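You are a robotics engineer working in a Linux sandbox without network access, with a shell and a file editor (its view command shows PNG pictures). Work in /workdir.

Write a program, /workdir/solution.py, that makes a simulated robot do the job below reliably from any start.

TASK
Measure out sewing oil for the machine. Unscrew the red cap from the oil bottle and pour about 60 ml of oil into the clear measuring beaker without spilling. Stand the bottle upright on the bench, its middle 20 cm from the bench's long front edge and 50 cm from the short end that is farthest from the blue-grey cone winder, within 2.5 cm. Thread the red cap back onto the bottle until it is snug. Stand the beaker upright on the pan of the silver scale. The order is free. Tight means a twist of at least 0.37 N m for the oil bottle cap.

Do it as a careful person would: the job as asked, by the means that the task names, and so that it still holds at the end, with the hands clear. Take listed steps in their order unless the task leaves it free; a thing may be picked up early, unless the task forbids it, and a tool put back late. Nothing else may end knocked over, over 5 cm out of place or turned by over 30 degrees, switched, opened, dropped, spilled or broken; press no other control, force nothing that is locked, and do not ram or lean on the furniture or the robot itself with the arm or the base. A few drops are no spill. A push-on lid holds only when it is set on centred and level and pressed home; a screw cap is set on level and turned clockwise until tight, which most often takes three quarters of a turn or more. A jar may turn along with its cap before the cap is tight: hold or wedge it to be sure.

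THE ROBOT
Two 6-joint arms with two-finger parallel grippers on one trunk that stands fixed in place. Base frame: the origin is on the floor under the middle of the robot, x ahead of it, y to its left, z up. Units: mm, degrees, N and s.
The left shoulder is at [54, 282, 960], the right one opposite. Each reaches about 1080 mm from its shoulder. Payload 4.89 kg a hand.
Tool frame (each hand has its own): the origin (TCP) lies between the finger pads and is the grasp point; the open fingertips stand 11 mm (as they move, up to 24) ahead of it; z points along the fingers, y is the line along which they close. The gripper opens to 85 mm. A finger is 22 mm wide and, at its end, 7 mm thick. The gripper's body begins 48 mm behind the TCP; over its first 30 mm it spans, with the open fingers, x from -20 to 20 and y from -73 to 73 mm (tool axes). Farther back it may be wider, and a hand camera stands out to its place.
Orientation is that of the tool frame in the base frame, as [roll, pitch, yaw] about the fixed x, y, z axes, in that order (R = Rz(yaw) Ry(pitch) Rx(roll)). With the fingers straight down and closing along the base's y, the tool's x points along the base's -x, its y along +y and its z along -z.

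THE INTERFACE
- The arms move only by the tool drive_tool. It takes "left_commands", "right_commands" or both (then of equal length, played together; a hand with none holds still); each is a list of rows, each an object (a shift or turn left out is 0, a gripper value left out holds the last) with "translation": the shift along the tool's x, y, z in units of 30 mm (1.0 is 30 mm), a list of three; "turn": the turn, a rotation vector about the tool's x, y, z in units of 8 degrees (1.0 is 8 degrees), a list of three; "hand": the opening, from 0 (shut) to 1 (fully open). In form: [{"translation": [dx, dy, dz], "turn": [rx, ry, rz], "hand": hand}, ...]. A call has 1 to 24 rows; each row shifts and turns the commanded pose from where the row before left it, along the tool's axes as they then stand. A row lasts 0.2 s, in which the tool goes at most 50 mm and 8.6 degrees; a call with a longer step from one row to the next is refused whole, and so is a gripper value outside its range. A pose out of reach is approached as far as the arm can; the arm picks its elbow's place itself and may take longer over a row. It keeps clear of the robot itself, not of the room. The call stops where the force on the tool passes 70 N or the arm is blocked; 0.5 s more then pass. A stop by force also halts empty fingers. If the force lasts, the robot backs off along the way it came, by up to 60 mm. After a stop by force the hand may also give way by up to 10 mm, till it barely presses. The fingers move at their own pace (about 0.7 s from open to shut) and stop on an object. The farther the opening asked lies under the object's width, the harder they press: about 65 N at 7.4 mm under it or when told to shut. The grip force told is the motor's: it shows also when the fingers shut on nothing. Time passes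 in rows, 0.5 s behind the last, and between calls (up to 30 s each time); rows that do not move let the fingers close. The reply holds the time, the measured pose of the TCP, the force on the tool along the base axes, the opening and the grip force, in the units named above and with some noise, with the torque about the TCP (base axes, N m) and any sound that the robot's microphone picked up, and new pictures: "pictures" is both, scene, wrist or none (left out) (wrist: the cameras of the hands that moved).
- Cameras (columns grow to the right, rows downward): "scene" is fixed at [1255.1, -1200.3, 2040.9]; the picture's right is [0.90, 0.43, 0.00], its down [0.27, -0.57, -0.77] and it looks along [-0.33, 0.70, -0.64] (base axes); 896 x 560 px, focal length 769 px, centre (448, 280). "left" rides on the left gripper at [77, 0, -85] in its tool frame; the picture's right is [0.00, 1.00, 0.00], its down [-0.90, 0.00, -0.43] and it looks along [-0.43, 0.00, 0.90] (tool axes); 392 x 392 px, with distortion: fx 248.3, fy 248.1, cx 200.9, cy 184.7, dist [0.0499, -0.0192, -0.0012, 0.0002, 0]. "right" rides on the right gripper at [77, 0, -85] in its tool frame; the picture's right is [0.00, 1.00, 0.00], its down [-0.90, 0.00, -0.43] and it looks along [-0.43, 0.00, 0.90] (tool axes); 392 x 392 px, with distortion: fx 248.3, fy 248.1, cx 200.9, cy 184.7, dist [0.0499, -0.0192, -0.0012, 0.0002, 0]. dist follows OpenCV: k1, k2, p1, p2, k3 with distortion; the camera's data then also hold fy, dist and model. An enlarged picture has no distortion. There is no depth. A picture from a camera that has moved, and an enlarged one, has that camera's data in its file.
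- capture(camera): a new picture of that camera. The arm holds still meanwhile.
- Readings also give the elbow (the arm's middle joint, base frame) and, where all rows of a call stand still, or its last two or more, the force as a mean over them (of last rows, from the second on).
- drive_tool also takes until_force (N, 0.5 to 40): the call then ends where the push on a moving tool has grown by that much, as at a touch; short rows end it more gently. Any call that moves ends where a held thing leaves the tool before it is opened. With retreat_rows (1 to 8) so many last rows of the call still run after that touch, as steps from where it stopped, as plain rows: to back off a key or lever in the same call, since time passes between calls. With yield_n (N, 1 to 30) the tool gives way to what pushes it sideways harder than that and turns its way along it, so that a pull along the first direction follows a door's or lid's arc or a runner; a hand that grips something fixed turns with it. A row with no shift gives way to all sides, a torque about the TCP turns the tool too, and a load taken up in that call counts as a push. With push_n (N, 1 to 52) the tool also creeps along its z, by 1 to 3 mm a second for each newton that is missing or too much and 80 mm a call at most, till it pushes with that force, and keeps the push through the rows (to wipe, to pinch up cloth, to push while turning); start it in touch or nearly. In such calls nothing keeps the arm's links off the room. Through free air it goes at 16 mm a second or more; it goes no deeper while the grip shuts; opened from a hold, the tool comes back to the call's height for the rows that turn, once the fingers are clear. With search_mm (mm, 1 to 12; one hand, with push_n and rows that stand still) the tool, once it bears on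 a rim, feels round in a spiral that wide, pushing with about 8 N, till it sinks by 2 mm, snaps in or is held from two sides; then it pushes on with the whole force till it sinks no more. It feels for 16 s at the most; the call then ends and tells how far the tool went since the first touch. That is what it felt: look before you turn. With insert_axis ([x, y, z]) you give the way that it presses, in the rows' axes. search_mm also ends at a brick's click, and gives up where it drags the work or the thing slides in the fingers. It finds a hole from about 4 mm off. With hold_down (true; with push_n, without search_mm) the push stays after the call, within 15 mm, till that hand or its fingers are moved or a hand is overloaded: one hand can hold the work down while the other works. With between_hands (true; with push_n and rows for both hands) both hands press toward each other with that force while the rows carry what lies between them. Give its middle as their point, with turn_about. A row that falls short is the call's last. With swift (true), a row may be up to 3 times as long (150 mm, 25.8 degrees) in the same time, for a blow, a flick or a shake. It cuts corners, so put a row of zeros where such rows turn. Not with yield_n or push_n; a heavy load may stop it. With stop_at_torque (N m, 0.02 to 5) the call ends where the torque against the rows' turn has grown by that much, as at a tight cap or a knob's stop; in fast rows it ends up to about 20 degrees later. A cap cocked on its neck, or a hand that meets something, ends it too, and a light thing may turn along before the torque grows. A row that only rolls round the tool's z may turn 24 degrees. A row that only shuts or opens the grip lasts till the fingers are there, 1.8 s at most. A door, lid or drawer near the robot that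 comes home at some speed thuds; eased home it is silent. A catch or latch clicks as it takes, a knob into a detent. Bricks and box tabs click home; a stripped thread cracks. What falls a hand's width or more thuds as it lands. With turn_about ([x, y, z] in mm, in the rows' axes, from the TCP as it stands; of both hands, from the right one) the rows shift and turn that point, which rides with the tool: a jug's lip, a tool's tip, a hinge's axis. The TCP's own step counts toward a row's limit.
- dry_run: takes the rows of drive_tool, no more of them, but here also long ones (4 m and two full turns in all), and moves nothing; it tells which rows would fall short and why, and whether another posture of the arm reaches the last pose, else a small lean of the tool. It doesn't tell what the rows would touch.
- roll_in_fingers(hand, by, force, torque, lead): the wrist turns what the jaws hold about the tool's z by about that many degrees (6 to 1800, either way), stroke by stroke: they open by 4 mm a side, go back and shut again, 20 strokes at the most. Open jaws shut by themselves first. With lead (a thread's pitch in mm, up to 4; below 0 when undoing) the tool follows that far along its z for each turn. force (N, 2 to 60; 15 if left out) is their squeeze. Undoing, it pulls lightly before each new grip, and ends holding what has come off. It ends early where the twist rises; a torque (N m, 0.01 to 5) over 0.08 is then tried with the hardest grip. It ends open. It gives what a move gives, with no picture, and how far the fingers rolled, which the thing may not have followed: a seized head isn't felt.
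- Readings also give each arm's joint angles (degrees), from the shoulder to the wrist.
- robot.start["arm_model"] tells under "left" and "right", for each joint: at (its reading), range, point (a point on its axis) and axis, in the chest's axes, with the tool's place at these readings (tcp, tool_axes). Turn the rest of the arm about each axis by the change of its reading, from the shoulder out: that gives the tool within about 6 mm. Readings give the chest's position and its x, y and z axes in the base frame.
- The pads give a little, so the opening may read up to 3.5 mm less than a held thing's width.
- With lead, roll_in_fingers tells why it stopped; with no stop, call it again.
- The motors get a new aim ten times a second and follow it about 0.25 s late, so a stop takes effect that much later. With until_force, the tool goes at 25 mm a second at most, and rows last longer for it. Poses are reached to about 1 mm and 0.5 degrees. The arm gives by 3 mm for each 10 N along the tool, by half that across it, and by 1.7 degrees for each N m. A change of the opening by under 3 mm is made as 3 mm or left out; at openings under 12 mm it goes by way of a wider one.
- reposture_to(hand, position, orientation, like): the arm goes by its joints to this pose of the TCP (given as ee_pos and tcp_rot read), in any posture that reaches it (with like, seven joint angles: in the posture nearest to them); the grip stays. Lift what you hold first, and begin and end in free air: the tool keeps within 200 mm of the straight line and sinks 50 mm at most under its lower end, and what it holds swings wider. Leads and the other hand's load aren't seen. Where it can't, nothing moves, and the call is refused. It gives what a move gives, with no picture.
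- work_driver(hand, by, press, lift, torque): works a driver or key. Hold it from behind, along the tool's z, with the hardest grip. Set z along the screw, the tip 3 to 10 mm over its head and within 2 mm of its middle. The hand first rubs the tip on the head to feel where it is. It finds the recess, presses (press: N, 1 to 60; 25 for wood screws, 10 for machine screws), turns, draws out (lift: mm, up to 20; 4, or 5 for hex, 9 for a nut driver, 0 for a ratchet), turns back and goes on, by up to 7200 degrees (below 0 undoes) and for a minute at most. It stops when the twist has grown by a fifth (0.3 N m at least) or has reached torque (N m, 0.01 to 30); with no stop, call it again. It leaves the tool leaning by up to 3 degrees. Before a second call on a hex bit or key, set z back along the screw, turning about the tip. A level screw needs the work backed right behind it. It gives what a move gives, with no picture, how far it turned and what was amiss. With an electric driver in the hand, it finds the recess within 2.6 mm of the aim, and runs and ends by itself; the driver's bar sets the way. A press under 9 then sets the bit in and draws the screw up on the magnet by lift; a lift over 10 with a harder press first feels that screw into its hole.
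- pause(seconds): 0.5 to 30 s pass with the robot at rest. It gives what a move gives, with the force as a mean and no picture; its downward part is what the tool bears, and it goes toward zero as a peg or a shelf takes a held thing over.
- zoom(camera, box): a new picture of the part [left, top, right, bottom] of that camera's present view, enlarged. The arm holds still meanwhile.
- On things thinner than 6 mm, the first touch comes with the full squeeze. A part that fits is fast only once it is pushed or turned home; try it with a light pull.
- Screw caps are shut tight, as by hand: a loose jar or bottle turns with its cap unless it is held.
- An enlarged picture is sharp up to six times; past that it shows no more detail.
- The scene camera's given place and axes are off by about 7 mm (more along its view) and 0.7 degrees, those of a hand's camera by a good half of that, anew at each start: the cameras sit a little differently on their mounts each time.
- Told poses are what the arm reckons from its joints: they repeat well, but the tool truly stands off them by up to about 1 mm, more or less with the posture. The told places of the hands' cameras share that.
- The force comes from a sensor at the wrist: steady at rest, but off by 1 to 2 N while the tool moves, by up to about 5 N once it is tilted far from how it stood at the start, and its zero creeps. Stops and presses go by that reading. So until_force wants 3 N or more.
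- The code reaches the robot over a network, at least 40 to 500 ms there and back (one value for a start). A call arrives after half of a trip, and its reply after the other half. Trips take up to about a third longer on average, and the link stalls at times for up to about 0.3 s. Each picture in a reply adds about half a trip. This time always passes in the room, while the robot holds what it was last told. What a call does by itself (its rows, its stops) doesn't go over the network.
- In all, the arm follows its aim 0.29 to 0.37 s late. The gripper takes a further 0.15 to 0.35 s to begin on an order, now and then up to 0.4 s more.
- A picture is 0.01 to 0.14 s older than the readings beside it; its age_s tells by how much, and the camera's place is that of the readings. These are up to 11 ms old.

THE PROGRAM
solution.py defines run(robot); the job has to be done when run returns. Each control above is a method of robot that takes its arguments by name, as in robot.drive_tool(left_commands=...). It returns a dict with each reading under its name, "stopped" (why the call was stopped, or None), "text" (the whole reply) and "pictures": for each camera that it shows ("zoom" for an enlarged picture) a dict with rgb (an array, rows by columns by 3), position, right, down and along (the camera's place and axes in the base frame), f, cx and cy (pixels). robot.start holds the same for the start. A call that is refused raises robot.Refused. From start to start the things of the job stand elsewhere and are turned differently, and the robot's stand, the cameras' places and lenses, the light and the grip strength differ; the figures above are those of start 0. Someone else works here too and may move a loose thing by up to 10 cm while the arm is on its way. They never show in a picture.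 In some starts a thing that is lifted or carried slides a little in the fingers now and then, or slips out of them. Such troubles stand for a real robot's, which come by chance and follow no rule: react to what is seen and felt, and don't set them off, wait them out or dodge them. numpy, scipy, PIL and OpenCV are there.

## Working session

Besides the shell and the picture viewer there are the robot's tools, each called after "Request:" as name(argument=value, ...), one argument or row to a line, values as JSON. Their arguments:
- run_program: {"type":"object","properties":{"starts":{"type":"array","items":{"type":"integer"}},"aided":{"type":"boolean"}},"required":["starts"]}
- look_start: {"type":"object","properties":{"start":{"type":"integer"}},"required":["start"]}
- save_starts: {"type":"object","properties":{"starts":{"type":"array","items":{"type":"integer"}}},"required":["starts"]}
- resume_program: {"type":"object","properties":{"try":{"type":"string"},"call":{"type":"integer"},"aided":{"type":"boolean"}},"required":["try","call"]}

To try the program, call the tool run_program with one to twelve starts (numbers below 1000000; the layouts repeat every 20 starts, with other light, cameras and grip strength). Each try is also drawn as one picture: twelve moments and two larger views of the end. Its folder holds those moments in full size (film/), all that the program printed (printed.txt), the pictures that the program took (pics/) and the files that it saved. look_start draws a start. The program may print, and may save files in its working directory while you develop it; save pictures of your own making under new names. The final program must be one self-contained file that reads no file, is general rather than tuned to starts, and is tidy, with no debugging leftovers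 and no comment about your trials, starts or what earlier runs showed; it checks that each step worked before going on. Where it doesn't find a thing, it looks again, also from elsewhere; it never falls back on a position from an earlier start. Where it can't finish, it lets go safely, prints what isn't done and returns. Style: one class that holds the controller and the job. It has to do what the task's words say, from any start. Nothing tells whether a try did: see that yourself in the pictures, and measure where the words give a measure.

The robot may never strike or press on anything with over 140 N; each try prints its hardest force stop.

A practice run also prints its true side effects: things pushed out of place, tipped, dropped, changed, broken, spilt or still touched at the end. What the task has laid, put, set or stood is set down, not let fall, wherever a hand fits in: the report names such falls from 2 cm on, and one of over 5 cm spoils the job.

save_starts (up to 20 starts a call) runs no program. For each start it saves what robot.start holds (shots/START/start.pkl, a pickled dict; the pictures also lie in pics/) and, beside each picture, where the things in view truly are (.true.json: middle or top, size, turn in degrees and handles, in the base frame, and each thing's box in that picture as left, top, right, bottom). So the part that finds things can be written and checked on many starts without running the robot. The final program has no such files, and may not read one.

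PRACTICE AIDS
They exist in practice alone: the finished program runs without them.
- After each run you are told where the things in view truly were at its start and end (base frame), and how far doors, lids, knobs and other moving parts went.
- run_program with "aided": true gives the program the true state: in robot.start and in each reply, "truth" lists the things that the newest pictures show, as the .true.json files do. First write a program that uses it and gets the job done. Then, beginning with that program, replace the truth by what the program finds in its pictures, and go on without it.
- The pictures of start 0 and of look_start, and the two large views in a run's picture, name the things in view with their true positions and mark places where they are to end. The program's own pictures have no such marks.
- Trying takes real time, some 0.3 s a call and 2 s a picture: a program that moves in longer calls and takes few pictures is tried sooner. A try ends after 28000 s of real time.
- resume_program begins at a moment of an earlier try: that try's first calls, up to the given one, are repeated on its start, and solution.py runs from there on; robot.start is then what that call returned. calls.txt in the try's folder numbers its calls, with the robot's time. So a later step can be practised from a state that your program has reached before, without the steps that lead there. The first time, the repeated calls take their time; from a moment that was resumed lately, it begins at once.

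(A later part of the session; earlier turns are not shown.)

```bash
cd /workdir; wc -l dev/job.py dev/job_v2.py; sed -n 1,330p dev/job.py
```

```text
  1229 dev/job.py
  1150 dev/job_v2.py
  2379 total
"""Measure out 60 ml of sewing oil.

The right hand stands the beaker on the scale, then holds the bottle and pours.
The left hand works the cap and watches the scale's display during the pour.
Things are found by fitting their outlines to the hand cameras' pictures.
Units: mm, degrees, N, N m, g and s. The place of a bottle or beaker is the middle of its foot.
"""
import itertools
from collections import Counter

import cv2
import numpy as np
from scipy.optimize import minimize
from scipy.spatial.transform import Rotation

HANDS = ("right", "left")
UP = np.array([0.0, 0.0, 1.0])

# The job.
OIL_GRAMS = 60 * 0.88
FROM_FRONT, FROM_END = 200, 500
SNUG_TORQUE = 0.55

# The things. A shape is an upright frustum: radius and height at its foot, then at its top.
BENCH_HEIGHT = 800
SCALE_SIZE = np.array([218.0, 168.0, 18.0])
PAN, DISPLAY, BUTTON = (18, 0, 0), (-85, 0, 0), (-85, -55, 0)  # from the middle of the scale's top
BEAKER = (29, 0, 34, 85)
COLLAR = (14.45, 139.3, 14.45, 140.7)
CAP = (14.7, 145.1, 14.6, 160.2)  # where it sits when screwed home
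LOOSE_CAP = (14.7, 147.9, 14.6, 163.0)
CAP_MIDDLE, NECK_TOP, NECK_RADIUS, BOTTLE_RADIUS = 153, 158, 12, 28
THREAD_PITCH = 3
SNUG_HEIGHT = 6.5  # a cap that is screwed home has its rim no higher than this over the collar

# The grips: the TCP's height over the thing's foot, and the openings at which it is held.
BEAKER_GRIP, BOTTLE_GRIP, CAP_GRIP = 62, 86, CAP_MIDDLE + 18
BEAKER_GAP, BOTTLE_GAP, CAP_GAP = (64.5, 74), (46, 60), (25, 34)
OPEN, BEAKER_SQUEEZE, CAP_CLEAR = 85, 63, 50
CAP_REST = (120, 680)  # where the left hand lays a cap down: from the front edge, from the right end

# The hand as balls (x, y, z, radius) in the tool frame: fingers, knuckles, body, camera.
HAND_BALLS = np.array(
    [(0, side * 47, z, 13) for side in (-1, 1) for z in (3, -17)]
    + [(0, side * 55, z, 21) for side in (-1, 1) for z in (-42, -70)]
    + [(0, 0, z, 43) for z in (-95, -130, -165, -200, -240)]
    + [(75, 0, -98, 23), (50, 0, -115, 12), (-47, 0, -98, 30)], float)
CAMERA_MOUNT = np.array([77.0, 0.0, -85.0])
# Edges of an open finger's pad that its own camera sees against the background.
PAD_EDGES = [[(10.7, 49.5, 1), (10.7, 49.5, 7)], [(9.7, 48.5, 9.64), (9.7, 43.5, 9.64)],
             [(6.7, 42.5, 11), (-6.7, 42.5, 11)], [(-10.7, 42.5, 7), (-10.7, 42.5, -15)]]
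# Joint angles from which the right arm's two postures are solved.
POSTURES = {"steep": [20, 40, 0, 80, 150, 90, 0], "level": [20, 50, 0, 70, 30, -85, 0]}
# Where the right hand hovers for a search: from the front edge, from the right end, height.
STATIONS = [(170, 200, 390), (60, 260, 400), (200, 120, 330), (110, 300, 330), (0, 140, 380)]

# The pour: tilt, the lip's distance from the beaker's axis and its height over the rim.
POUR_PATH = np.array([(0, 75, 92), (15, 60, 80), (30, 42, 60), (45, 25, 42),
                      (55, 12, 32), (70, 10, 24), (90, 10, 19), (102, 10, 19)], float)
POUR_HEADING, DRY_TILT = 25, 70

# The display's characters as 9 rows of 6 ink levels.
GLYPHS = {
    "0": "069960 494494 770077 960068 960069 860068 780087 495594 059850",
    "1": "049800 788800 407800 007800 007800 007800 007800 338933 999998",
    "2": "169961 594496 440087 000296 002881 039710 297100 794343 999999",
    "3": "169961 694496 330087 002494 008961 001287 540069 794497 169972",
    "4": "001880 005980 018580 065480 281480 740491 999999 222592 000480",
    "5": "499994 592221 680000 697971 685596 000079 330079 794596 169960",
    "6": "048971 395495 680010 864650 996696 870079 780069 495496 058961",
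    "7": "999999 344488 000293 000860 004920 008700 039400 059200 069100",
    "8": "169971 693396 780087 394493 178871 780087 960069 782387 179971",
    "9": "169950 694594 970087 970079 695599 168578 110087 694593 179940",
    "g": "179657 692299 960069 960069 880079 497789 034268 472286 179971",
}


# ---------------------------------------------------------------- geometry

def turn(axis, angle):
    return Rotation.from_rotvec(np.radians(angle) * np.asarray(axis, float)).as_matrix()


def aim(heading, pitch, roll=0):
    """Tool axes with the fingers toward heading and pitched down; roll 180 puts the camera on top."""
    return turn(UP, heading) @ turn([0, 1, 0], pitch + 90) @ turn(UP, roll)


def bearing(vector):
    return np.degrees(np.arctan2(vector[1], vector[0]))


def apart(a, b):
    """Horizontal distance."""
    return np.linalg.norm((np.asarray(a) - b)[..., :2], axis=-1)


def grid(*axes):
    return np.array(list(itertools.product(*axes)), float)


def around(place, span, step):
    return place + grid(*[np.arange(-(half // step), half // step + 1) * step for half in span])


def placed(points, poses):
    """Copies of points (..., 3), one for each pose (x, y, z, yaw)."""
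    axes = Rotation.from_rotvec(np.radians(poses[:, 3:]) * UP).as_matrix()
    return np.einsum("nij,lkj->nlki", axes, points) + poses[:, None, None, :3]


def outline(eye, places, shape, count=16):
    """Lines of a shape at each place, as seen from eye: its silhouette (four lines, anticlockwise),
    then the two arcs that lie inside the silhouette."""
    r0, z0, r1, z1 = shape
    to_eye = eye - places
    facing, height = np.arctan2(to_eye[:, 1:2], to_eye[:, :1]), to_eye[:, 2:]
    radius = r0 + (r1 - r0) * (height - z0) / (z1 - z0)
    half = np.arccos(np.clip(radius / (np.hypot(to_eye[:, :1], to_eye[:, 1:2]) + 1e-6), -1, 1))
    t = np.linspace(0, 1, count + 1)

    def arc(r, z, start, sweep):
        angle = facing + start + t * sweep
        return places[:, None] + np.stack([r * np.cos(angle), r * np.sin(angle), z + 0 * angle], -1)

    def side(a, b):
        return a[:, -1:] + (b[:, :1] - a[:, -1:]) * t[:, None]

    foot = arc(r0, z0, -half, 2 * half - 2 * np.pi * (height < z0))
    top = arc(r1, z1, half, 2 * np.pi * (height > z1) - 2 * half)
    return np.stack([foot, side(foot, top), top, side(top, foot),
                     arc(r0, z0, half, 2 * np.pi - 2 * half), arc(r1, z1, -half, 2 * half)], 1)


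def clearance(balls, posts):
    """Least gap between balls (x, y, z, radius) and upright posts (x, y, radius, top)."""
    posts = np.array(posts, float)
    beside = np.maximum(apart(balls[:, None], posts) - posts[:, 2], 0)
    above = np.maximum(balls[:, None, 2] - posts[:, 3], 0)
    return (np.hypot(beside, above) - balls[:, None, 3]).min()


def hand_balls(position, axes):
    return np.c_[HAND_BALLS[:, :3] @ axes.T + position, HAND_BALLS[:, 3]]


# ---------------------------------------------------------------- pictures

def project(picture, points):
    offset = np.asarray(points, float) - picture["position"]
    depth = np.maximum(offset @ picture["along"], 1)
    u, v = offset @ picture["right"] / depth, offset @ picture["down"] / depth
    if "dist" in picture:
        k1, k2, p1, p2, k3 = picture["dist"]
        r2 = np.minimum(u * u + v * v, 2)
        gain = 1 + r2 * (k1 + r2 * (k2 + r2 * k3)) + 2 * (p1 * v + p2 * u)
        u, v = u * gain + p2 * r2, v * gain + p1 * r2
    return np.stack([picture["cx"] + picture["f"] * u, picture["cy"] + picture.get("fy", picture["f"]) * v], -1)


def pixels_per_mm(picture, point):
    return picture["f"] / max((point - picture["position"]) @ picture["along"], 60)


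def blur(image, sigma):
    return cv2.GaussianBlur(image.astype(np.float32), (0, 0), sigma)


def sample(image, pixels):
    """The image at pixels (rows, columns, 2); NaN outside it."""
    pixels = np.clip(pixels - 0.5, -9, 9999).astype(np.float32)
    return cv2.remap(image, pixels, None, cv2.INTER_LINEAR, borderValue=(np.nan,) * 3)


def top_view(picture, middle, yaw, size, mm):
    """The level patch round middle as seen from above by one who faces yaw."""
    columns, rows = ((np.arange(n) - (n - 1) / 2) * mm for n in size)
    ahead, left, _ = turn(UP, yaw).T
    points = middle - columns[None, :, None] * left - rows[:, None, None] * ahead
    return np.nan_to_num(sample(picture["rgb"].astype(np.float32), project(picture, points)))


def segments(picture, lines):
    """Middles and directions, in pixels, of the pieces of lines (trials, lines, points, 3)."""
    pixels = project(picture, lines)
    middles, directions = (pixels[:, :, 1:] + pixels[:, :, :-1]) / 2, np.diff(pixels, axis=2)
    return middles.reshape(len(lines), -1, 2), directions.reshape(len(lines), -1, 2)


def steps_across(picture, image, width):
    """A function of anticlockwise lines: by how much image is higher inside than outside."""
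    image = blur(image, width / 2)

    def steps(lines):
        middles, directions = segments(picture, lines)
        inward = width * directions[..., ::-1] * [1, -1] / (np.linalg.norm(directions, axis=-1)[..., None] + 1e-9)
        return np.nan_to_num(sample(image, middles + inward) - sample(image, middles - inward))
    return steps


def edges_along(picture, sigma):
    """A function of lines: how well (-1 to 1) edges of any sign and strength run along them."""
    gy, gx = np.gradient(blur(np.log(picture["rgb"].mean(2) + 20), sigma))
    energy = blur(gx * gx + gy * gy, sigma)
    energy += 2 * np.percentile(energy, 30) + 1e-7
    field = blur(np.dstack([gx * gx - gy * gy, 2 * gx * gy]), sigma) / energy[..., None]

    def match(lines):
        middles, directions = segments(picture, lines)
        du, dv = np.moveaxis(directions, -1, 0)
        length = np.hypot(du, dv) + 1e-9
        cos2, sin2 = np.moveaxis(np.nan_to_num(sample(field, middles)), -1, 0)
        return ((cos2 * (dv * dv - du * du) - 2 * sin2 * du * dv) / length).sum(1) / length.sum(1)
    return match


def rate_all(score, trials):
    return np.concatenate([score(part) for part in np.array_split(trials, len(trials) // 3000 + 1)])


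def best_fit(score, trials, step):
    """The best of the trials, refined along the axes that have a step, and its score."""
    start = trials[rate_all(score, trials).argmax()]
    basis = np.diag(step)[np.asarray(step) > 0]
    simplex = np.vstack([np.zeros(len(basis)), np.eye(len(basis))])
    result = minimize(lambda x: -score((start + x @ basis)[None])[0], simplex[0], method="Nelder-Mead",
                      bounds=[(-4, 4)] * len(basis), options={"initial_simplex": simplex, "xatol": 0.02, "fatol": 1e-3})
    return start + result.x @ basis, -result.fun


def redness(picture):
    r, g, b = np.moveaxis(picture["rgb"].astype(np.float32), -1, 0)
    full = np.clip(0.55 * np.percentile(g, 85), 60, 120)
    return np.clip((r - g - np.maximum(g - b, 0)) / full, 0, 1)


def red_bands(picture, foot):
    """The heights (from, to) at which the near side of a bottle's neck is red, the lowest first."""
    heights = np.arange(130, 180, 0.1)
    sides = [turn(UP, bearing(picture["position"] - foot) + angle)[:, 0] for angle in range(-20, 21, 5)]
    points = foot + CAP[0] * np.array(sides) + heights[:, None, None] * UP
    profile = np.nan_to_num(sample(redness(picture), project(picture, points))).mean(1)
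    red = profile > max(0.35 * profile.max(), 0.1)
    return heights[0] + 0.1 * np.flatnonzero(np.diff(np.r_[0, red, 0])).reshape(-1, 2)


def fit_red(picture, shapes, trials, free=(1, 1, 0)):
    """The place of the bottle's foot at which its red shapes fit the picture best, and the score."""
    red = redness(picture)
    weights = np.repeat([0.35, 0.15, 0.35, 0.15], 16) / 16 / len(shapes)

    def scorer(mm, near):
        steps = steps_across(picture, red, max(1.2, mm * pixels_per_mm(picture, near + CAP_MIDDLE * UP)))
        return lambda places: sum(steps(outline(picture["position"], places, shape)[:, :4]) @ weights
                                  for shape in shapes)

    place, _ = best_fit(scorer(2, trials.mean(0)), trials, 2.0 * np.array(free))
    place, score = best_fit(scorer(1, place), place[None], 1.0 * np.array(free))
    return best_fit(scorer(0.35, place), place[None], 0.4 * np.array(free))[0], score


def fit_fallen_cap(picture, ground):
    """The middle of a cap that lies near a point of the ground, the heading of its axis (None if it
    lies flat), and the score."""
    lies = [(None, np.eye(3), (CAP[3] - CAP[1]) / 2, (1, 1, 0))]
    lies += [(heading, aim(heading, 0), CAP[0], (0, 1, 1)) for heading in range(-60, 120, 6)]
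    fits = []
    for heading, axes, height, free in lies:
        view = {**picture, **{name: picture[name] @ axes for name in ("position", "right", "down", "along")}}
        trials = around(ground + height * UP, (18, 18, 0), 3) @ axes - CAP_MIDDLE * UP
        place, score = fit_red(view, [CAP], trials, free)
        fits.append((axes @ (place + CAP_MIDDLE * UP), heading, score))
    return max(fits, key=lambda fit: fit[2])


def is_hollow(picture, middle):
    """Whether a cap that lies flat shows its shaded inside rather than its even top."""
    patch = top_view(picture, middle + (CAP[3] - CAP_MIDDLE) * UP, 0, (41, 41), 0.6)
    inside = np.hypot(*np.mgrid[-20:21, -20:21]) < 19
    dark, bright = np.percentile(blur(patch, 1)[inside, 0], [10, 90])
    return dark < 0.85 * bright


def beaker_scorer(picture, near):
    match = edges_along(picture, max(0.8, pixels_per_mm(picture, near)))
    return lambda places: match(outline(picture["position"], places, BEAKER, 12))


def fit_beaker(picture, trials):
    return best_fit(beaker_scorer(picture, trials.mean(0)), trials, [1.5, 1.5, 0])


def fit_scale(picture, trials):
    """The scale's top (x, y, z, yaw) from its sides, its display and its button, and the score."""
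    def box(middle, half, corner):
        ends = np.array([[(sign * half[0], corner - half[1], 0), (sign * half[0], half[1] - corner, 0)]
                         for sign in (-1, 1)]
                        + [[(corner - half[0], sign * half[1], 0), (half[0] - corner, sign * half[1], 0)]
                           for sign in (-1, 1)])
        return np.linspace(ends[:, 0], ends[:, 1], 9, axis=1) + middle

    angle = np.linspace(0, 2 * np.pi, 9)
    button = BUTTON + 9.3 * np.stack([np.cos(angle), np.sin(angle), 0 * angle], -1)
    sides, marks = box(0, SCALE_SIZE / 2, 20), np.vstack([box(DISPLAY, (12, 30), 1), [button]])
    match = edges_along(picture, max(0.9, 1.2 * pixels_per_mm(picture, trials.mean(0)[:3])))
    return best_fit(lambda poses: (match(placed(sides, poses)) + match(placed(marks, poses))) / 2,
                    trials, [2, 2, 0, 1])


def fit_corner(picture, trials, side):
    """The bench's right (side 1) or left (side -1) front corner (x, y, z, yaw), and the score."""
    edges = np.array([np.linspace((0, side * 300, 0), (0, 0, 0), 13), np.linspace((0, 0, 0), (260, 0, 0), 13)])
    brightness = np.log(picture["rgb"].mean(2) + 20)

    def scorer(width):
        steps = steps_across(picture, brightness, width)
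        return lambda poses: np.tanh(side * steps(placed(edges, poses)) / 0.25).mean(1)

    pose, score = best_fit(scorer(5), trials, [5, 5, 0, 2])
    return best_fit(scorer(1.5), pose[None], [2, 2, 0, 0.5])[0], score


def fit_mount(pictures):
    """How far a hand's camera sits off its nominal place, from the open fingers in its pictures."""
    edges = np.array([np.linspace(*ends, 9) for ends in PAD_EDGES])
    edges = np.concatenate([edges, (edges * [1, -1, 1])[:, ::-1]])

    def scorer(width):
        views = [(steps_across(picture, np.sqrt(picture["rgb"].mean(2)), width), *picture["tool"])
                 for picture in pictures]
```

```bash
cd /workdir; sed -n 330,780p dev/job.py
```

```text
                 for picture in pictures]
        return lambda shifts: np.mean([np.tanh(-steps((edges - shifts[:, None, None]) @ axes.T + tcp) / 5).mean(1)
                                       for steps, tcp, axes in views], 0)

    shift, _ = best_fit(scorer(2.5), around(np.zeros(3), (15, 15, 15), 1.5), [1, 1, 1])
    return best_fit(scorer(1), shift[None], [0.5, 0.5, 0.5])


def largest_blue_grey(picture, white):
    """The middle, at a winder's height, of the largest blue-grey patch, or None."""
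    r, g, b = np.moveaxis(blur(picture["rgb"], 1) / white, -1, 0)
    mask = (b > 1.12 * r) & (b < 1.7 * r) & (g > 0.88 * b) & (g > 1.08 * r) & (b > 0.35)
    mask = cv2.morphologyEx(mask.astype(np.uint8), cv2.MORPH_OPEN, np.ones((3, 3)))
    count, _, stats, middles = cv2.connectedComponentsWithStats(mask)
    if count < 2 or stats[1:, cv2.CC_STAT_AREA].max() < 400:
        return None
    u, v = (middles[1 + stats[1:, cv2.CC_STAT_AREA].argmax()] - (picture["cx"], picture["cy"])) / picture["f"]
    ray = picture["along"] + u * picture["right"] + v * picture["down"]
    if ray[2] > -0.15:
        return None
    return picture["position"] + ray * (BENCH_HEIGHT + 80 - picture["position"][2]) / ray[2]


def read_display(picture, middle, yaw):
    """The grams that the display shows, or None."""
    grey = top_view(picture, middle, yaw, (230, 110), 0.35).mean(2)
    ink, paper = np.percentile(grey[30:80, 55:175], [5, 80])
    _, labels, stats, _ = cv2.connectedComponentsWithStats((grey < (ink + paper) / 2).astype(np.uint8), connectivity=4)
    shapes = np.array([[int(level) / 9 for level in rows.replace(" ", "")] for rows in GLYPHS.values()])
    text = ""
    for label in np.argsort(stats[:, 0]):
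        x, y, width, height, _ = stats[label]
        if label and 36 < height < 54 and 15 < width < 75 and 0 < x < grey.shape[1] - width:
            glyph = (labels[y:y + height, x:x + width] == label).astype(np.float32)
            misfit = np.abs(shapes - cv2.resize(glyph, (6, 9), interpolation=cv2.INTER_AREA).ravel()).mean(1)
            text += list(GLYPHS)[misfit.argmin()] if misfit.min() < 0.13 else "?"
    return int(text[:-1]) if text[:-1].isdigit() and text[-1] == "g" else None


class OilJob:
    """Controls both arms and does the job. A step that goes wrong raises RuntimeError."""

    TRIES = 4

    def __init__(self, robot):
        self.robot = robot
        self.readings = start = robot.start
        self.arms = start["arm_model"]
        self.chest = np.array(start["chest position"]), np.array(start["chest axes"]).T
        self.lenses = {hand: start["pictures"][hand] for hand in HANDS}
        self.start_axes = {hand: self.pose(hand)[1] for hand in HANDS}
        self.mounts = {hand: CAMERA_MOUNT for hand in HANDS}
        self.posture = "steep"
        self.failures = Counter()

        self.corner = self.scale = self.goal = None
        self.bottle = self.beaker = None  # where they were last seen; None if they have to be searched for
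        self.fallen = None  # where a cap that has slipped out of the hand was last seen
        self.hold = self.first_hold = None  # the held bottle's foot in the right tool frame: now, and when gripped
        self.standing = True  # the bottle rests on the bench and needn't be carried on
        self.inspected = False
        self.cap = "snug"  # on the bottle it is "snug", "loose" or "crossed"; else it is "off"
        self.empty = None  # the reading with the empty beaker
        self.oil = 0

    # ------------------------------------------------------------ the arms

    def pose(self, hand):
        axes = Rotation.from_euler("xyz", self.readings[hand + "_tcp_rot"], degrees=True).as_matrix()
        return np.array(self.readings[hand + "_ee_pos"], float), axes

    def holds(self, hand, gap):
        """Empty fingers would have closed farther."""
        return gap[0] < self.readings[hand + "_finger_gap"] < gap[1]

    def right_arm(self, angles):
        """The right tool's position and axes, and the joints' points and axes, at these angles."""
        arm = self.arms["right"]
        shift, rotation = self.chest
        points, axes = [], []
        for axis, point, zero, angle in zip(np.array(arm["axis"]), np.array(arm["point"]), arm["at"], angles):
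            points.append(rotation @ point + shift)
            axes.append(rotation @ axis)
            rotation = rotation @ turn(axis, angle - zero)
            shift = points[-1] - rotation @ point
        return rotation @ arm["tcp"] + shift, rotation @ np.array(arm["tool_axes"]).T, np.array(points), np.array(axes)

    def solve(self, position, axes, posture):
        """The right arm's angles for a pose, or None if it lies too near a limit or a singularity."""
        angles = np.array(POSTURES[posture], float)
        for _ in range(60):
            tcp, tool, points, joints = self.right_arm(angles)
            error = np.r_[position - tcp, 200 * Rotation.from_matrix(axes @ tool.T).as_rotvec()]
            if np.linalg.norm(error) < 0.5:
                low, high = np.array(self.arms["right"]["range"]).T
                free = ((angles > low + 5) & (angles < high - 5) | (low == high)).all()
                return angles if free and angles[3] > 15 and abs(np.sin(np.radians(angles[5]))) > 0.3 else None
            jacobian = np.vstack([np.cross(joints, tcp - points).T, 200 * joints.T])
            change = jacobian.T @ np.linalg.solve(jacobian @ jacobian.T + 25 * np.eye(6), error)
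            angles += np.degrees(change * min(1, 0.4 / np.abs(change).max()))
        return None

    def heading_to(self, place):
        """The direction in which the right arm reaches for a place."""
        return bearing(place - self.chest[0] - self.chest[1] @ self.arms["right"]["point"][0])

    def drive(self, hand, rows, **guards):
        """Plays rows. Tells whether a guard ended them; any other stop is an error."""
        for first in range(0, len(rows), 24):
            self.readings = self.robot.drive_tool(**{hand + "_commands": rows[first:first + 24]}, **guards)
            if self.readings["stopped"]:
                if not guards:
                    raise RuntimeError(f"the {hand} arm was stopped: {self.readings['stopped']}")
                return True
        return False

    def follow(self, hand, way, speed=240, spin=40, opening=None, **guards):
        """Goes through the poses of way in straight lines, at speed (mm/s) and spin (degrees/s) at most."""
        position, axes = self.pose(hand)
        rows = []
        for target, target_axes in way:
            rotation = Rotation.from_matrix(axes.T @ target_axes).as_rotvec()
            seconds = max(np.linalg.norm(target - position) / speed, np.degrees(np.linalg.norm(rotation)) / spin)
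            count = max(1, int(np.ceil(seconds / 0.2)))
            for i in range(count):
                row_axes = axes @ Rotation.from_rotvec(rotation * i / count).as_matrix()
                rows.append({"translation": ((target - position) @ row_axes / count / 30).tolist(),
                             "turn": (np.degrees(rotation) / count / 8).tolist()})
            position, axes = target, target_axes
        if opening is not None:
            rows[0]["hand"] = opening / OPEN
        stopped = self.drive(hand, rows, **guards)
        if not guards and np.linalg.norm(self.pose(hand)[0] - position) > 12:
            raise RuntimeError(f"the {hand} hand fell short of its aim")
        return stopped

    def move(self, hand, position, axes=None, **options):
        return self.follow(hand, [(position, self.pose(hand)[1] if axes is None else axes)], **options)

    def shift(self, hand, offset, **options):
        return self.move(hand, self.pose(hand)[0] + offset, **options)

    def rise(self, hand, height):
        lacking = BENCH_HEIGHT + height - self.pose(hand)[0][2]
        if lacking > 5:
            self.shift(hand, lacking * UP, speed=150)

    def grip(self, hand, opening):
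        self.drive(hand, [{"hand": opening / OPEN}])

    def pause(self, seconds):
        self.readings = self.robot.pause(seconds=seconds)

    def roll_left(self, angle, step=20, pitch=0, **guards):
        """Rolls the left wrist to a joint angle, along a thread of that pitch. Lower angles tighten."""
        sweep = self.readings["left_joint angles"][-1] - angle
        count = max(1, int(np.ceil(abs(sweep) / step)))
        row = {"turn": [0, 0, sweep / count / 8], "translation": [0, 0, pitch * sweep / count / 360 / 30]}
        return self.drive("left", [row] * count, **guards)

    def go_high(self, posture, position, axes):
        """Takes the empty right hand through free air to a pose, changing the arm's posture if need be."""
        self.rise("right", 280)
        if posture == self.posture:
            self.move("right", position, axes, opening=OPEN)
            return
        angles = self.solve(position, axes, posture)
        if angles is None:
            raise RuntimeError("the right arm has no posture for its next pose")
        self.park_left()
        orientation = Rotation.from_matrix(axes).as_euler("xyz", degrees=True)
        for lift in (0, 50, 100):
            try:
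                self.readings = self.robot.reposture_to(hand="right", position=(position + lift * UP).tolist(),
                                                        orientation=orientation.tolist(), like=angles.tolist())
                break
            except self.robot.Refused:
                continue
        else:
            raise RuntimeError("the right arm has no way into its next posture")
        self.posture = posture
        if self.readings["stopped"]:
            raise RuntimeError(f"the right arm was stopped: {self.readings['stopped']}")

    def raise_left(self):
        """Lifts the left hand clear and unwinds its wrist."""
        self.rise("left", 270)
        if abs(self.readings["left_joint angles"][-1]) > 100:
            self.roll_left(0)

    def park_left(self):
        self.raise_left()
        place = self.spot(60, 760, 380)
        if apart(self.pose("left")[0], place) > 20:
            self.move("left", place, aim(0, 90))

    def back_off(self, distance=130):
        """Opens the right hand and draws it back along its fingers."""
        self.grip("right", OPEN)
        self.shift("right", -distance * self.pose("right")[1][:, 2], speed=120)

    def touch_down(self, hand, height, force):
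        """Lowers what the hand holds until it rests, which is expected with the TCP at that height."""
        self.shift(hand, (height - 16 - self.pose(hand)[0][2]) * UP, speed=20, until_force=force)

    # ------------------------------------------------------------ the bench

    def spot(self, from_front, from_right, height=0):
        return self.corner[:3] + turn(UP, self.corner[3]) @ [from_front, from_right, height]

    def on_scale(self, offset):
        return self.scale[:3] + turn(UP, self.scale[3]) @ offset

    def ground(self, places, margin=0):
        """The height of the bench or, within margin of it, of the scale under places."""
        local = np.abs((places - self.scale[:3]) @ turn(UP, self.scale[3]))[..., :2]
        return np.where((local < SCALE_SIZE[:2] / 2 + margin).all(-1), self.scale[2], BENCH_HEIGHT)

    def resting(self, places):
        return np.concatenate([places[..., :2], self.ground(places)[..., None]], -1)

    def work_area(self, step):
        """Places all over the free part of the bench."""
        places = grid(np.arange(25, 490, step), np.arange(25, 740, step), [0])
        return self.resting(places @ turn(UP, self.corner[3]).T + self.corner[:3])

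    # ------------------------------------------------------------ looking

    def look(self, hand, at=None, half=None):
        """A picture from a hand's camera; with at, enlarged to half mm on each side of that point."""
        tcp, axes = self.pose(hand)
        placing = {"position": tcp + axes @ self.mounts[hand], "tool": (tcp, axes)}
        if at is None:
            return {**self.robot.capture(camera=hand)["pictures"][hand], **placing}
        lens, turned = self.lenses[hand], axes @ self.start_axes[hand].T
        camera = {**lens, **placing, **{name: turned @ lens[name] for name in ("right", "down", "along")}}
        size = np.array(lens["rgb"].shape[1::-1])
        radius = np.clip(half * pixels_per_mm(camera, at), size.min() / 12, size.min() / 2)
        middle = np.clip(project(camera, at), radius, size - radius)
        box = np.clip(np.r_[middle - radius, middle + radius], 0, np.r_[size, size])
        return {**self.robot.zoom(camera=hand, box=box.tolist())["pictures"]["zoom"], **placing}

    def hover(self, from_front, from_right, height):
        """Holds both cameras over the bench, side by side."""
        places = [self.spot(from_front, from_right + offset, height) for offset in (0, 360)]
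        if self.posture != "steep" or np.linalg.norm(self.pose("right")[0] - places[0]) > 10:
            self.go_high("steep", places[0], aim(0, 90))
        if np.linalg.norm(self.pose("left")[0] - places[1]) > 10:
            self.raise_left()
            self.move("left", places[1], aim(0, 90))

    def search(self, name, find):
        """Looks for a thing with either hand, from one station after the other."""
        for station in STATIONS:
            self.hover(*station)
            for hand in HANDS:
                found = find(hand)
                if found is not None:
                    return found
        raise RuntimeError(f"the {name} is nowhere to be seen")

    def find_corner(self):
        """The bench's right front corner."""
        for position in ([520, -200, 1200], [470, -260, 1260], [580, -120, 1260]):
            self.move("right", np.array(position, float), aim(0, 90))
            picture = self.look("right")
            middle = np.r_[position[0], position[1] - 70, BENCH_HEIGHT, 0]
            corner, score = fit_corner(picture, around(middle, (180, 260, 0, 0), 8), 1)
            if score > 0.86:
                return corner
        raise RuntimeError("the bench's corner is nowhere to be seen")

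    def calibrate(self):
        """Finds where each hand's camera sits, from its fingers as seen against the bench."""
        self.mounts = {hand: CAMERA_MOUNT for hand in HANDS}
        pictures = {hand: [] for hand in HANDS}
        for station in ((20, 250, 240), (50, 290, 240), (-10, 330, 240), (70, 230, 240)):
            self.hover(*station)
            for hand in HANDS:
                pictures[hand].append(self.look(hand))
            fits = {hand: fit_mount(pictures[hand]) for hand in HANDS}
            if len(pictures["left"]) > 1 and min(score for _, score in fits.values()) > 0.35:
                self.mounts = {hand: CAMERA_MOUNT + shift for hand, (shift, _) in fits.items()}
                return
        raise RuntimeError("the cameras don't show the fingers clearly")

    def find_goal(self):
        """Where the bottle is to stand: measured from the end that is farther from the winder."""
        for from_right, heading in ((950, 65), (1050, 45), (850, 80)):
            self.move("left", self.spot(30, from_right, 400), aim(heading, 55))
            picture = self.look("left")
            ends = np.array([np.r_[self.spot(0, length), self.corner[3]] for length in range(from_right, 2000, 8)])
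            left_corner, score = fit_corner(picture, ends, -1)
            bench = top_view(picture, self.spot(120, from_right + 150), 0, (30, 30), 4)
            winder = largest_blue_grey(picture, np.median(bench, (0, 1)) + 1)
            if winder is not None and score > 0.7:
                length = apart(left_corner[:3], self.corner[:3])
                self.corner[3] = bearing(left_corner - self.corner) - 90
                from_right_end = apart(winder, self.corner[:3]) > apart(winder, left_corner[:3])
                return self.spot(FROM_FRONT, FROM_END if from_right_end else length - FROM_END)
        raise RuntimeError("the cone winder is nowhere to be seen")

    def find_scale(self, hand):
        trials = np.array([np.r_[self.spot(u, v, SCALE_SIZE[2]), self.corner[3] + yaw]
                           for u, v, yaw in grid(range(110, 560, 4), range(80, 640, 4), (-4, 0, 4))])
        scale, _ = fit_scale(self.look(hand), trials)
        scale, score = fit_scale(self.look(hand, scale[:3], 150), around(scale, (6, 6, 0, 2), 2))
        return scale if score > 0.68 else None

    def fit_bottle(self, picture, trials, free=(1, 1, 0)):
        """As fit_red, with the red shapes that the bottle has at present. A lost cap may lie on its neck."""
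        if self.cap == "snug":
            return fit_red(picture, [CAP, COLLAR], trials, free)
        uncapped = fit_red(picture, [COLLAR], trials, free)
        if self.has_cap():
            return uncapped
        capped = fit_red(picture, [LOOSE_CAP, COLLAR], trials, free)
        return uncapped if uncapped[1] > 1.4 * capped[1] else capped

    def find_bottle(self, hand):
        place, score = self.fit_bottle(self.look(hand), self.work_area(4))
        if score > 0.12:
            picture = self.look(hand, place + CAP_MIDDLE * UP, 50)
            place, score = self.fit_bottle(picture, around(place, (12, 12, 0), 2))
            if score > 0.3:
                return place
        return None

    def find_beaker(self, hand):
        trials = self.work_area(3)
        trials = trials[apart(trials, self.bottle) > 55]
        scores = rate_all(beaker_scorer(self.look(hand), trials.mean(0)), trials)
        for _ in range(3):
            likeliest = trials[scores.argmax()]
            if scores.max() < 0.4:
                break
            scores[apart(trials, likeliest) < 40] = 0
            place, score = fit_beaker(self.look(hand, likeliest + 42 * UP, 90), around(likeliest, (8, 8, 0), 2))
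            if score > 0.55:
                return place
        return None

    def find_fallen_cap(self, hand):
        picture, places, collar = self.look(hand), self.work_area(4), self.bottle + COLLAR[1] * UP
        pixels = project(picture, places + 12 * UP)
        red = np.nan_to_num(sample(blur(redness(picture), 2), pixels[None]))[0]
        red[apart(pixels, project(picture, collar)) < 22 * pixels_per_mm(picture, collar)] = 0
        return places[red.argmax()] if red.max() > 0.3 else None

    def see_beaker(self, hand, expected):
        """The beaker as a hand sees it now, at the expected place or within a hand's width; or None."""
        picture = self.look(hand)
        place, score = fit_beaker(picture, around(expected, (12, 12, 0), 2))
        if score > 0.42:
            return place
        trials = self.resting(around(expected, (135, 135, 0), 3))
        place, score = fit_beaker(picture, trials[apart(trials, self.bottle) > 55])
        return place if score > 0.5 else None

    def see_bottle(self, expected):
        """The bottle as the right hand sees it now, at the expected place or within a hand's width; or None."""
        for moved in (False, True):
            if moved:
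                expected, _ = self.fit_bottle(self.look("right"), around(expected, (135, 135, 0), 3))
            picture = self.look("right", expected + CAP_MIDDLE * UP, 45)
            place, score = self.fit_bottle(picture, around(expected, (20, 20, 4), 2), (1, 1, 1))
            if score > 0.3 and abs(place[2] - self.ground(place)) < 12:
                return self.resting(place)
        return None

    def feel_hold(self):
        """Measures how the upright bottle sits in the right hand, for it can slide in the fingers."""
        tcp, axes = self.pose("right")
        expected = tcp + axes @ self.hold
        picture = self.look("right", expected + 148 * UP, 38)
        self.bottle, score = self.fit_bottle(picture, around(expected, (12, 12, 14), 2), (1, 1, 1))
        if score < 0.3 or not self.holds("right", BOTTLE_GAP):
            self.bottle = expected
            raise RuntimeError("the bottle isn't in the hand as it should be")
        self.hold = (self.bottle - tcp) @ axes

    def cap_height(self):
        """How far the cap's rim stands over the bottle's collar, or None if the cap isn't there."""
        bands = red_bands(self.look("right", self.bottle + 153 * UP, 32), self.bottle)
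        return next((low - bands[0, 0] for low, high in bands if high - low > 9), None)

    def weigh(self):
        display = self.on_scale(DISPLAY)
        for _ in range(2):
            grams = read_display(self.look("left", display, 52), display, self.scale[3])
            if grams is not None:
                return grams
        raise RuntimeError("the scale's display can't be read")

    # ------------------------------------------------------------ planning

    def bottle_posts(self, place):
        return [(*place[:2], BOTTLE_RADIUS, place[2] + CAP[3])]

    def beaker_posts(self):
        """The beaker and the scale as obstacles."""
        posts = [(*self.on_scale([x, y, 0])[:2], 55, self.scale[2] - 8) for x in (-60, 0, 60) for y in (-35, 35)]
        return posts + [(*self.beaker[:2], BEAKER[2], self.beaker[2] + BEAKER[3])]

    def plan_grasp(self, tcp, pitches, roll, posture, posts):
        """The tool axes that reach tcp with the most room along the way in, and that room."""
        plans = []
        for pitch, swing in itertools.product(pitches, range(-80, 81, 10)):
            axes = aim(self.heading_to(tcp) + swing, pitch, roll)
            angles = self.solve(tcp, axes, posture)
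            if angles is not None:
                balls = np.vstack([hand_balls(tcp, axes), np.c_[self.right_arm(angles)[2][4:6], [60, 60]]])
                room = min(clearance(balls - np.r_[back * axes[:, 2], 0], posts) for back in range(0, 201, 40))
                plans.append((min(room, 40) - 0.15 * abs(swing) + 0.2 * pitch, room, axes))
        if not plans:
            raise RuntimeError("the right arm can't reach there")
        _, room, axes = max(plans, key=lambda plan: plan[0])
        return axes, room

    def plan_carry(self, start, axes, end, load, posts):
        """A low way for the right hand and its load (balls about the TCP) round the posts, and its room."""
        sweep = (self.heading_to(end) - bearing(axes[:, 2]) + 180) % 360 - 180
        vias = [start + turn(UP, angle) @ [reach, 0, 0] for reach in (60, 120, 180) for angle in range(0, 360, 30)]
        vias = [via for via in vias if apart(self.work_area(20), via).min() < 15]
        plans = []
        for via, share in itertools.product([(start + end) / 2] + vias, (0.5, 0)):
            stops = [(start, 0), (via, share * sweep), (end, sweep)]
            poses = [(a + t * (b - a), turn(UP, p + t * (q - p)) @ axes)
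                     for (a, p), (b, q) in zip(stops, stops[1:]) for t in np.linspace(0.1, 1, 10)]
            room = min(clearance(np.vstack([hand_balls(*pose), load + np.r_[pose[0], 0]]), posts) for pose in poses)
            plans.append((min(room, 30) - 0.03 * (apart(start, via) + apart(via, end)), room, [poses[9], poses[19]]))
        for _, room, way in sorted(plans, key=lambda plan: -plan[0]):
            if self.solve(*way[0], "steep" if axes[2, 2] < -0.5 else "level") is not None:
                return way, room
        raise RuntimeError("the right arm has no way there")

    def plan_beaker(self, bottle):
        """The axes for taking the beaker, the way to the pan, and the least room beside a bottle at that place."""
        posts = self.bottle_posts(bottle)
        tcp = self.beaker + BEAKER_GRIP * UP
        axes, room = self.plan_grasp(tcp, (60, 50), 0, "steep", posts)
        end = self.on_scale(PAN) + (BEAKER_GRIP + 12) * UP
        load = np.array([(0, 0, -35, 33), (0, 0, 5, 36)])
        way, way_room = self.plan_carry(np.r_[tcp[:2], end[2]], axes, end, load, posts)
        return axes, way, min(room, way_room)

    def in_the_way(self, bottle):
        """Whether a bottle at that place hinders taking the beaker or a fallen cap."""
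        if self.fallen is not None and self.can(self.fetch_cap):
            return apart([self.fallen, self.spot(*CAP_REST)], bottle).min() < 125
        return not self.on_pan() and self.can(self.place_beaker) and self.plan_beaker(bottle)[2] < 20
```

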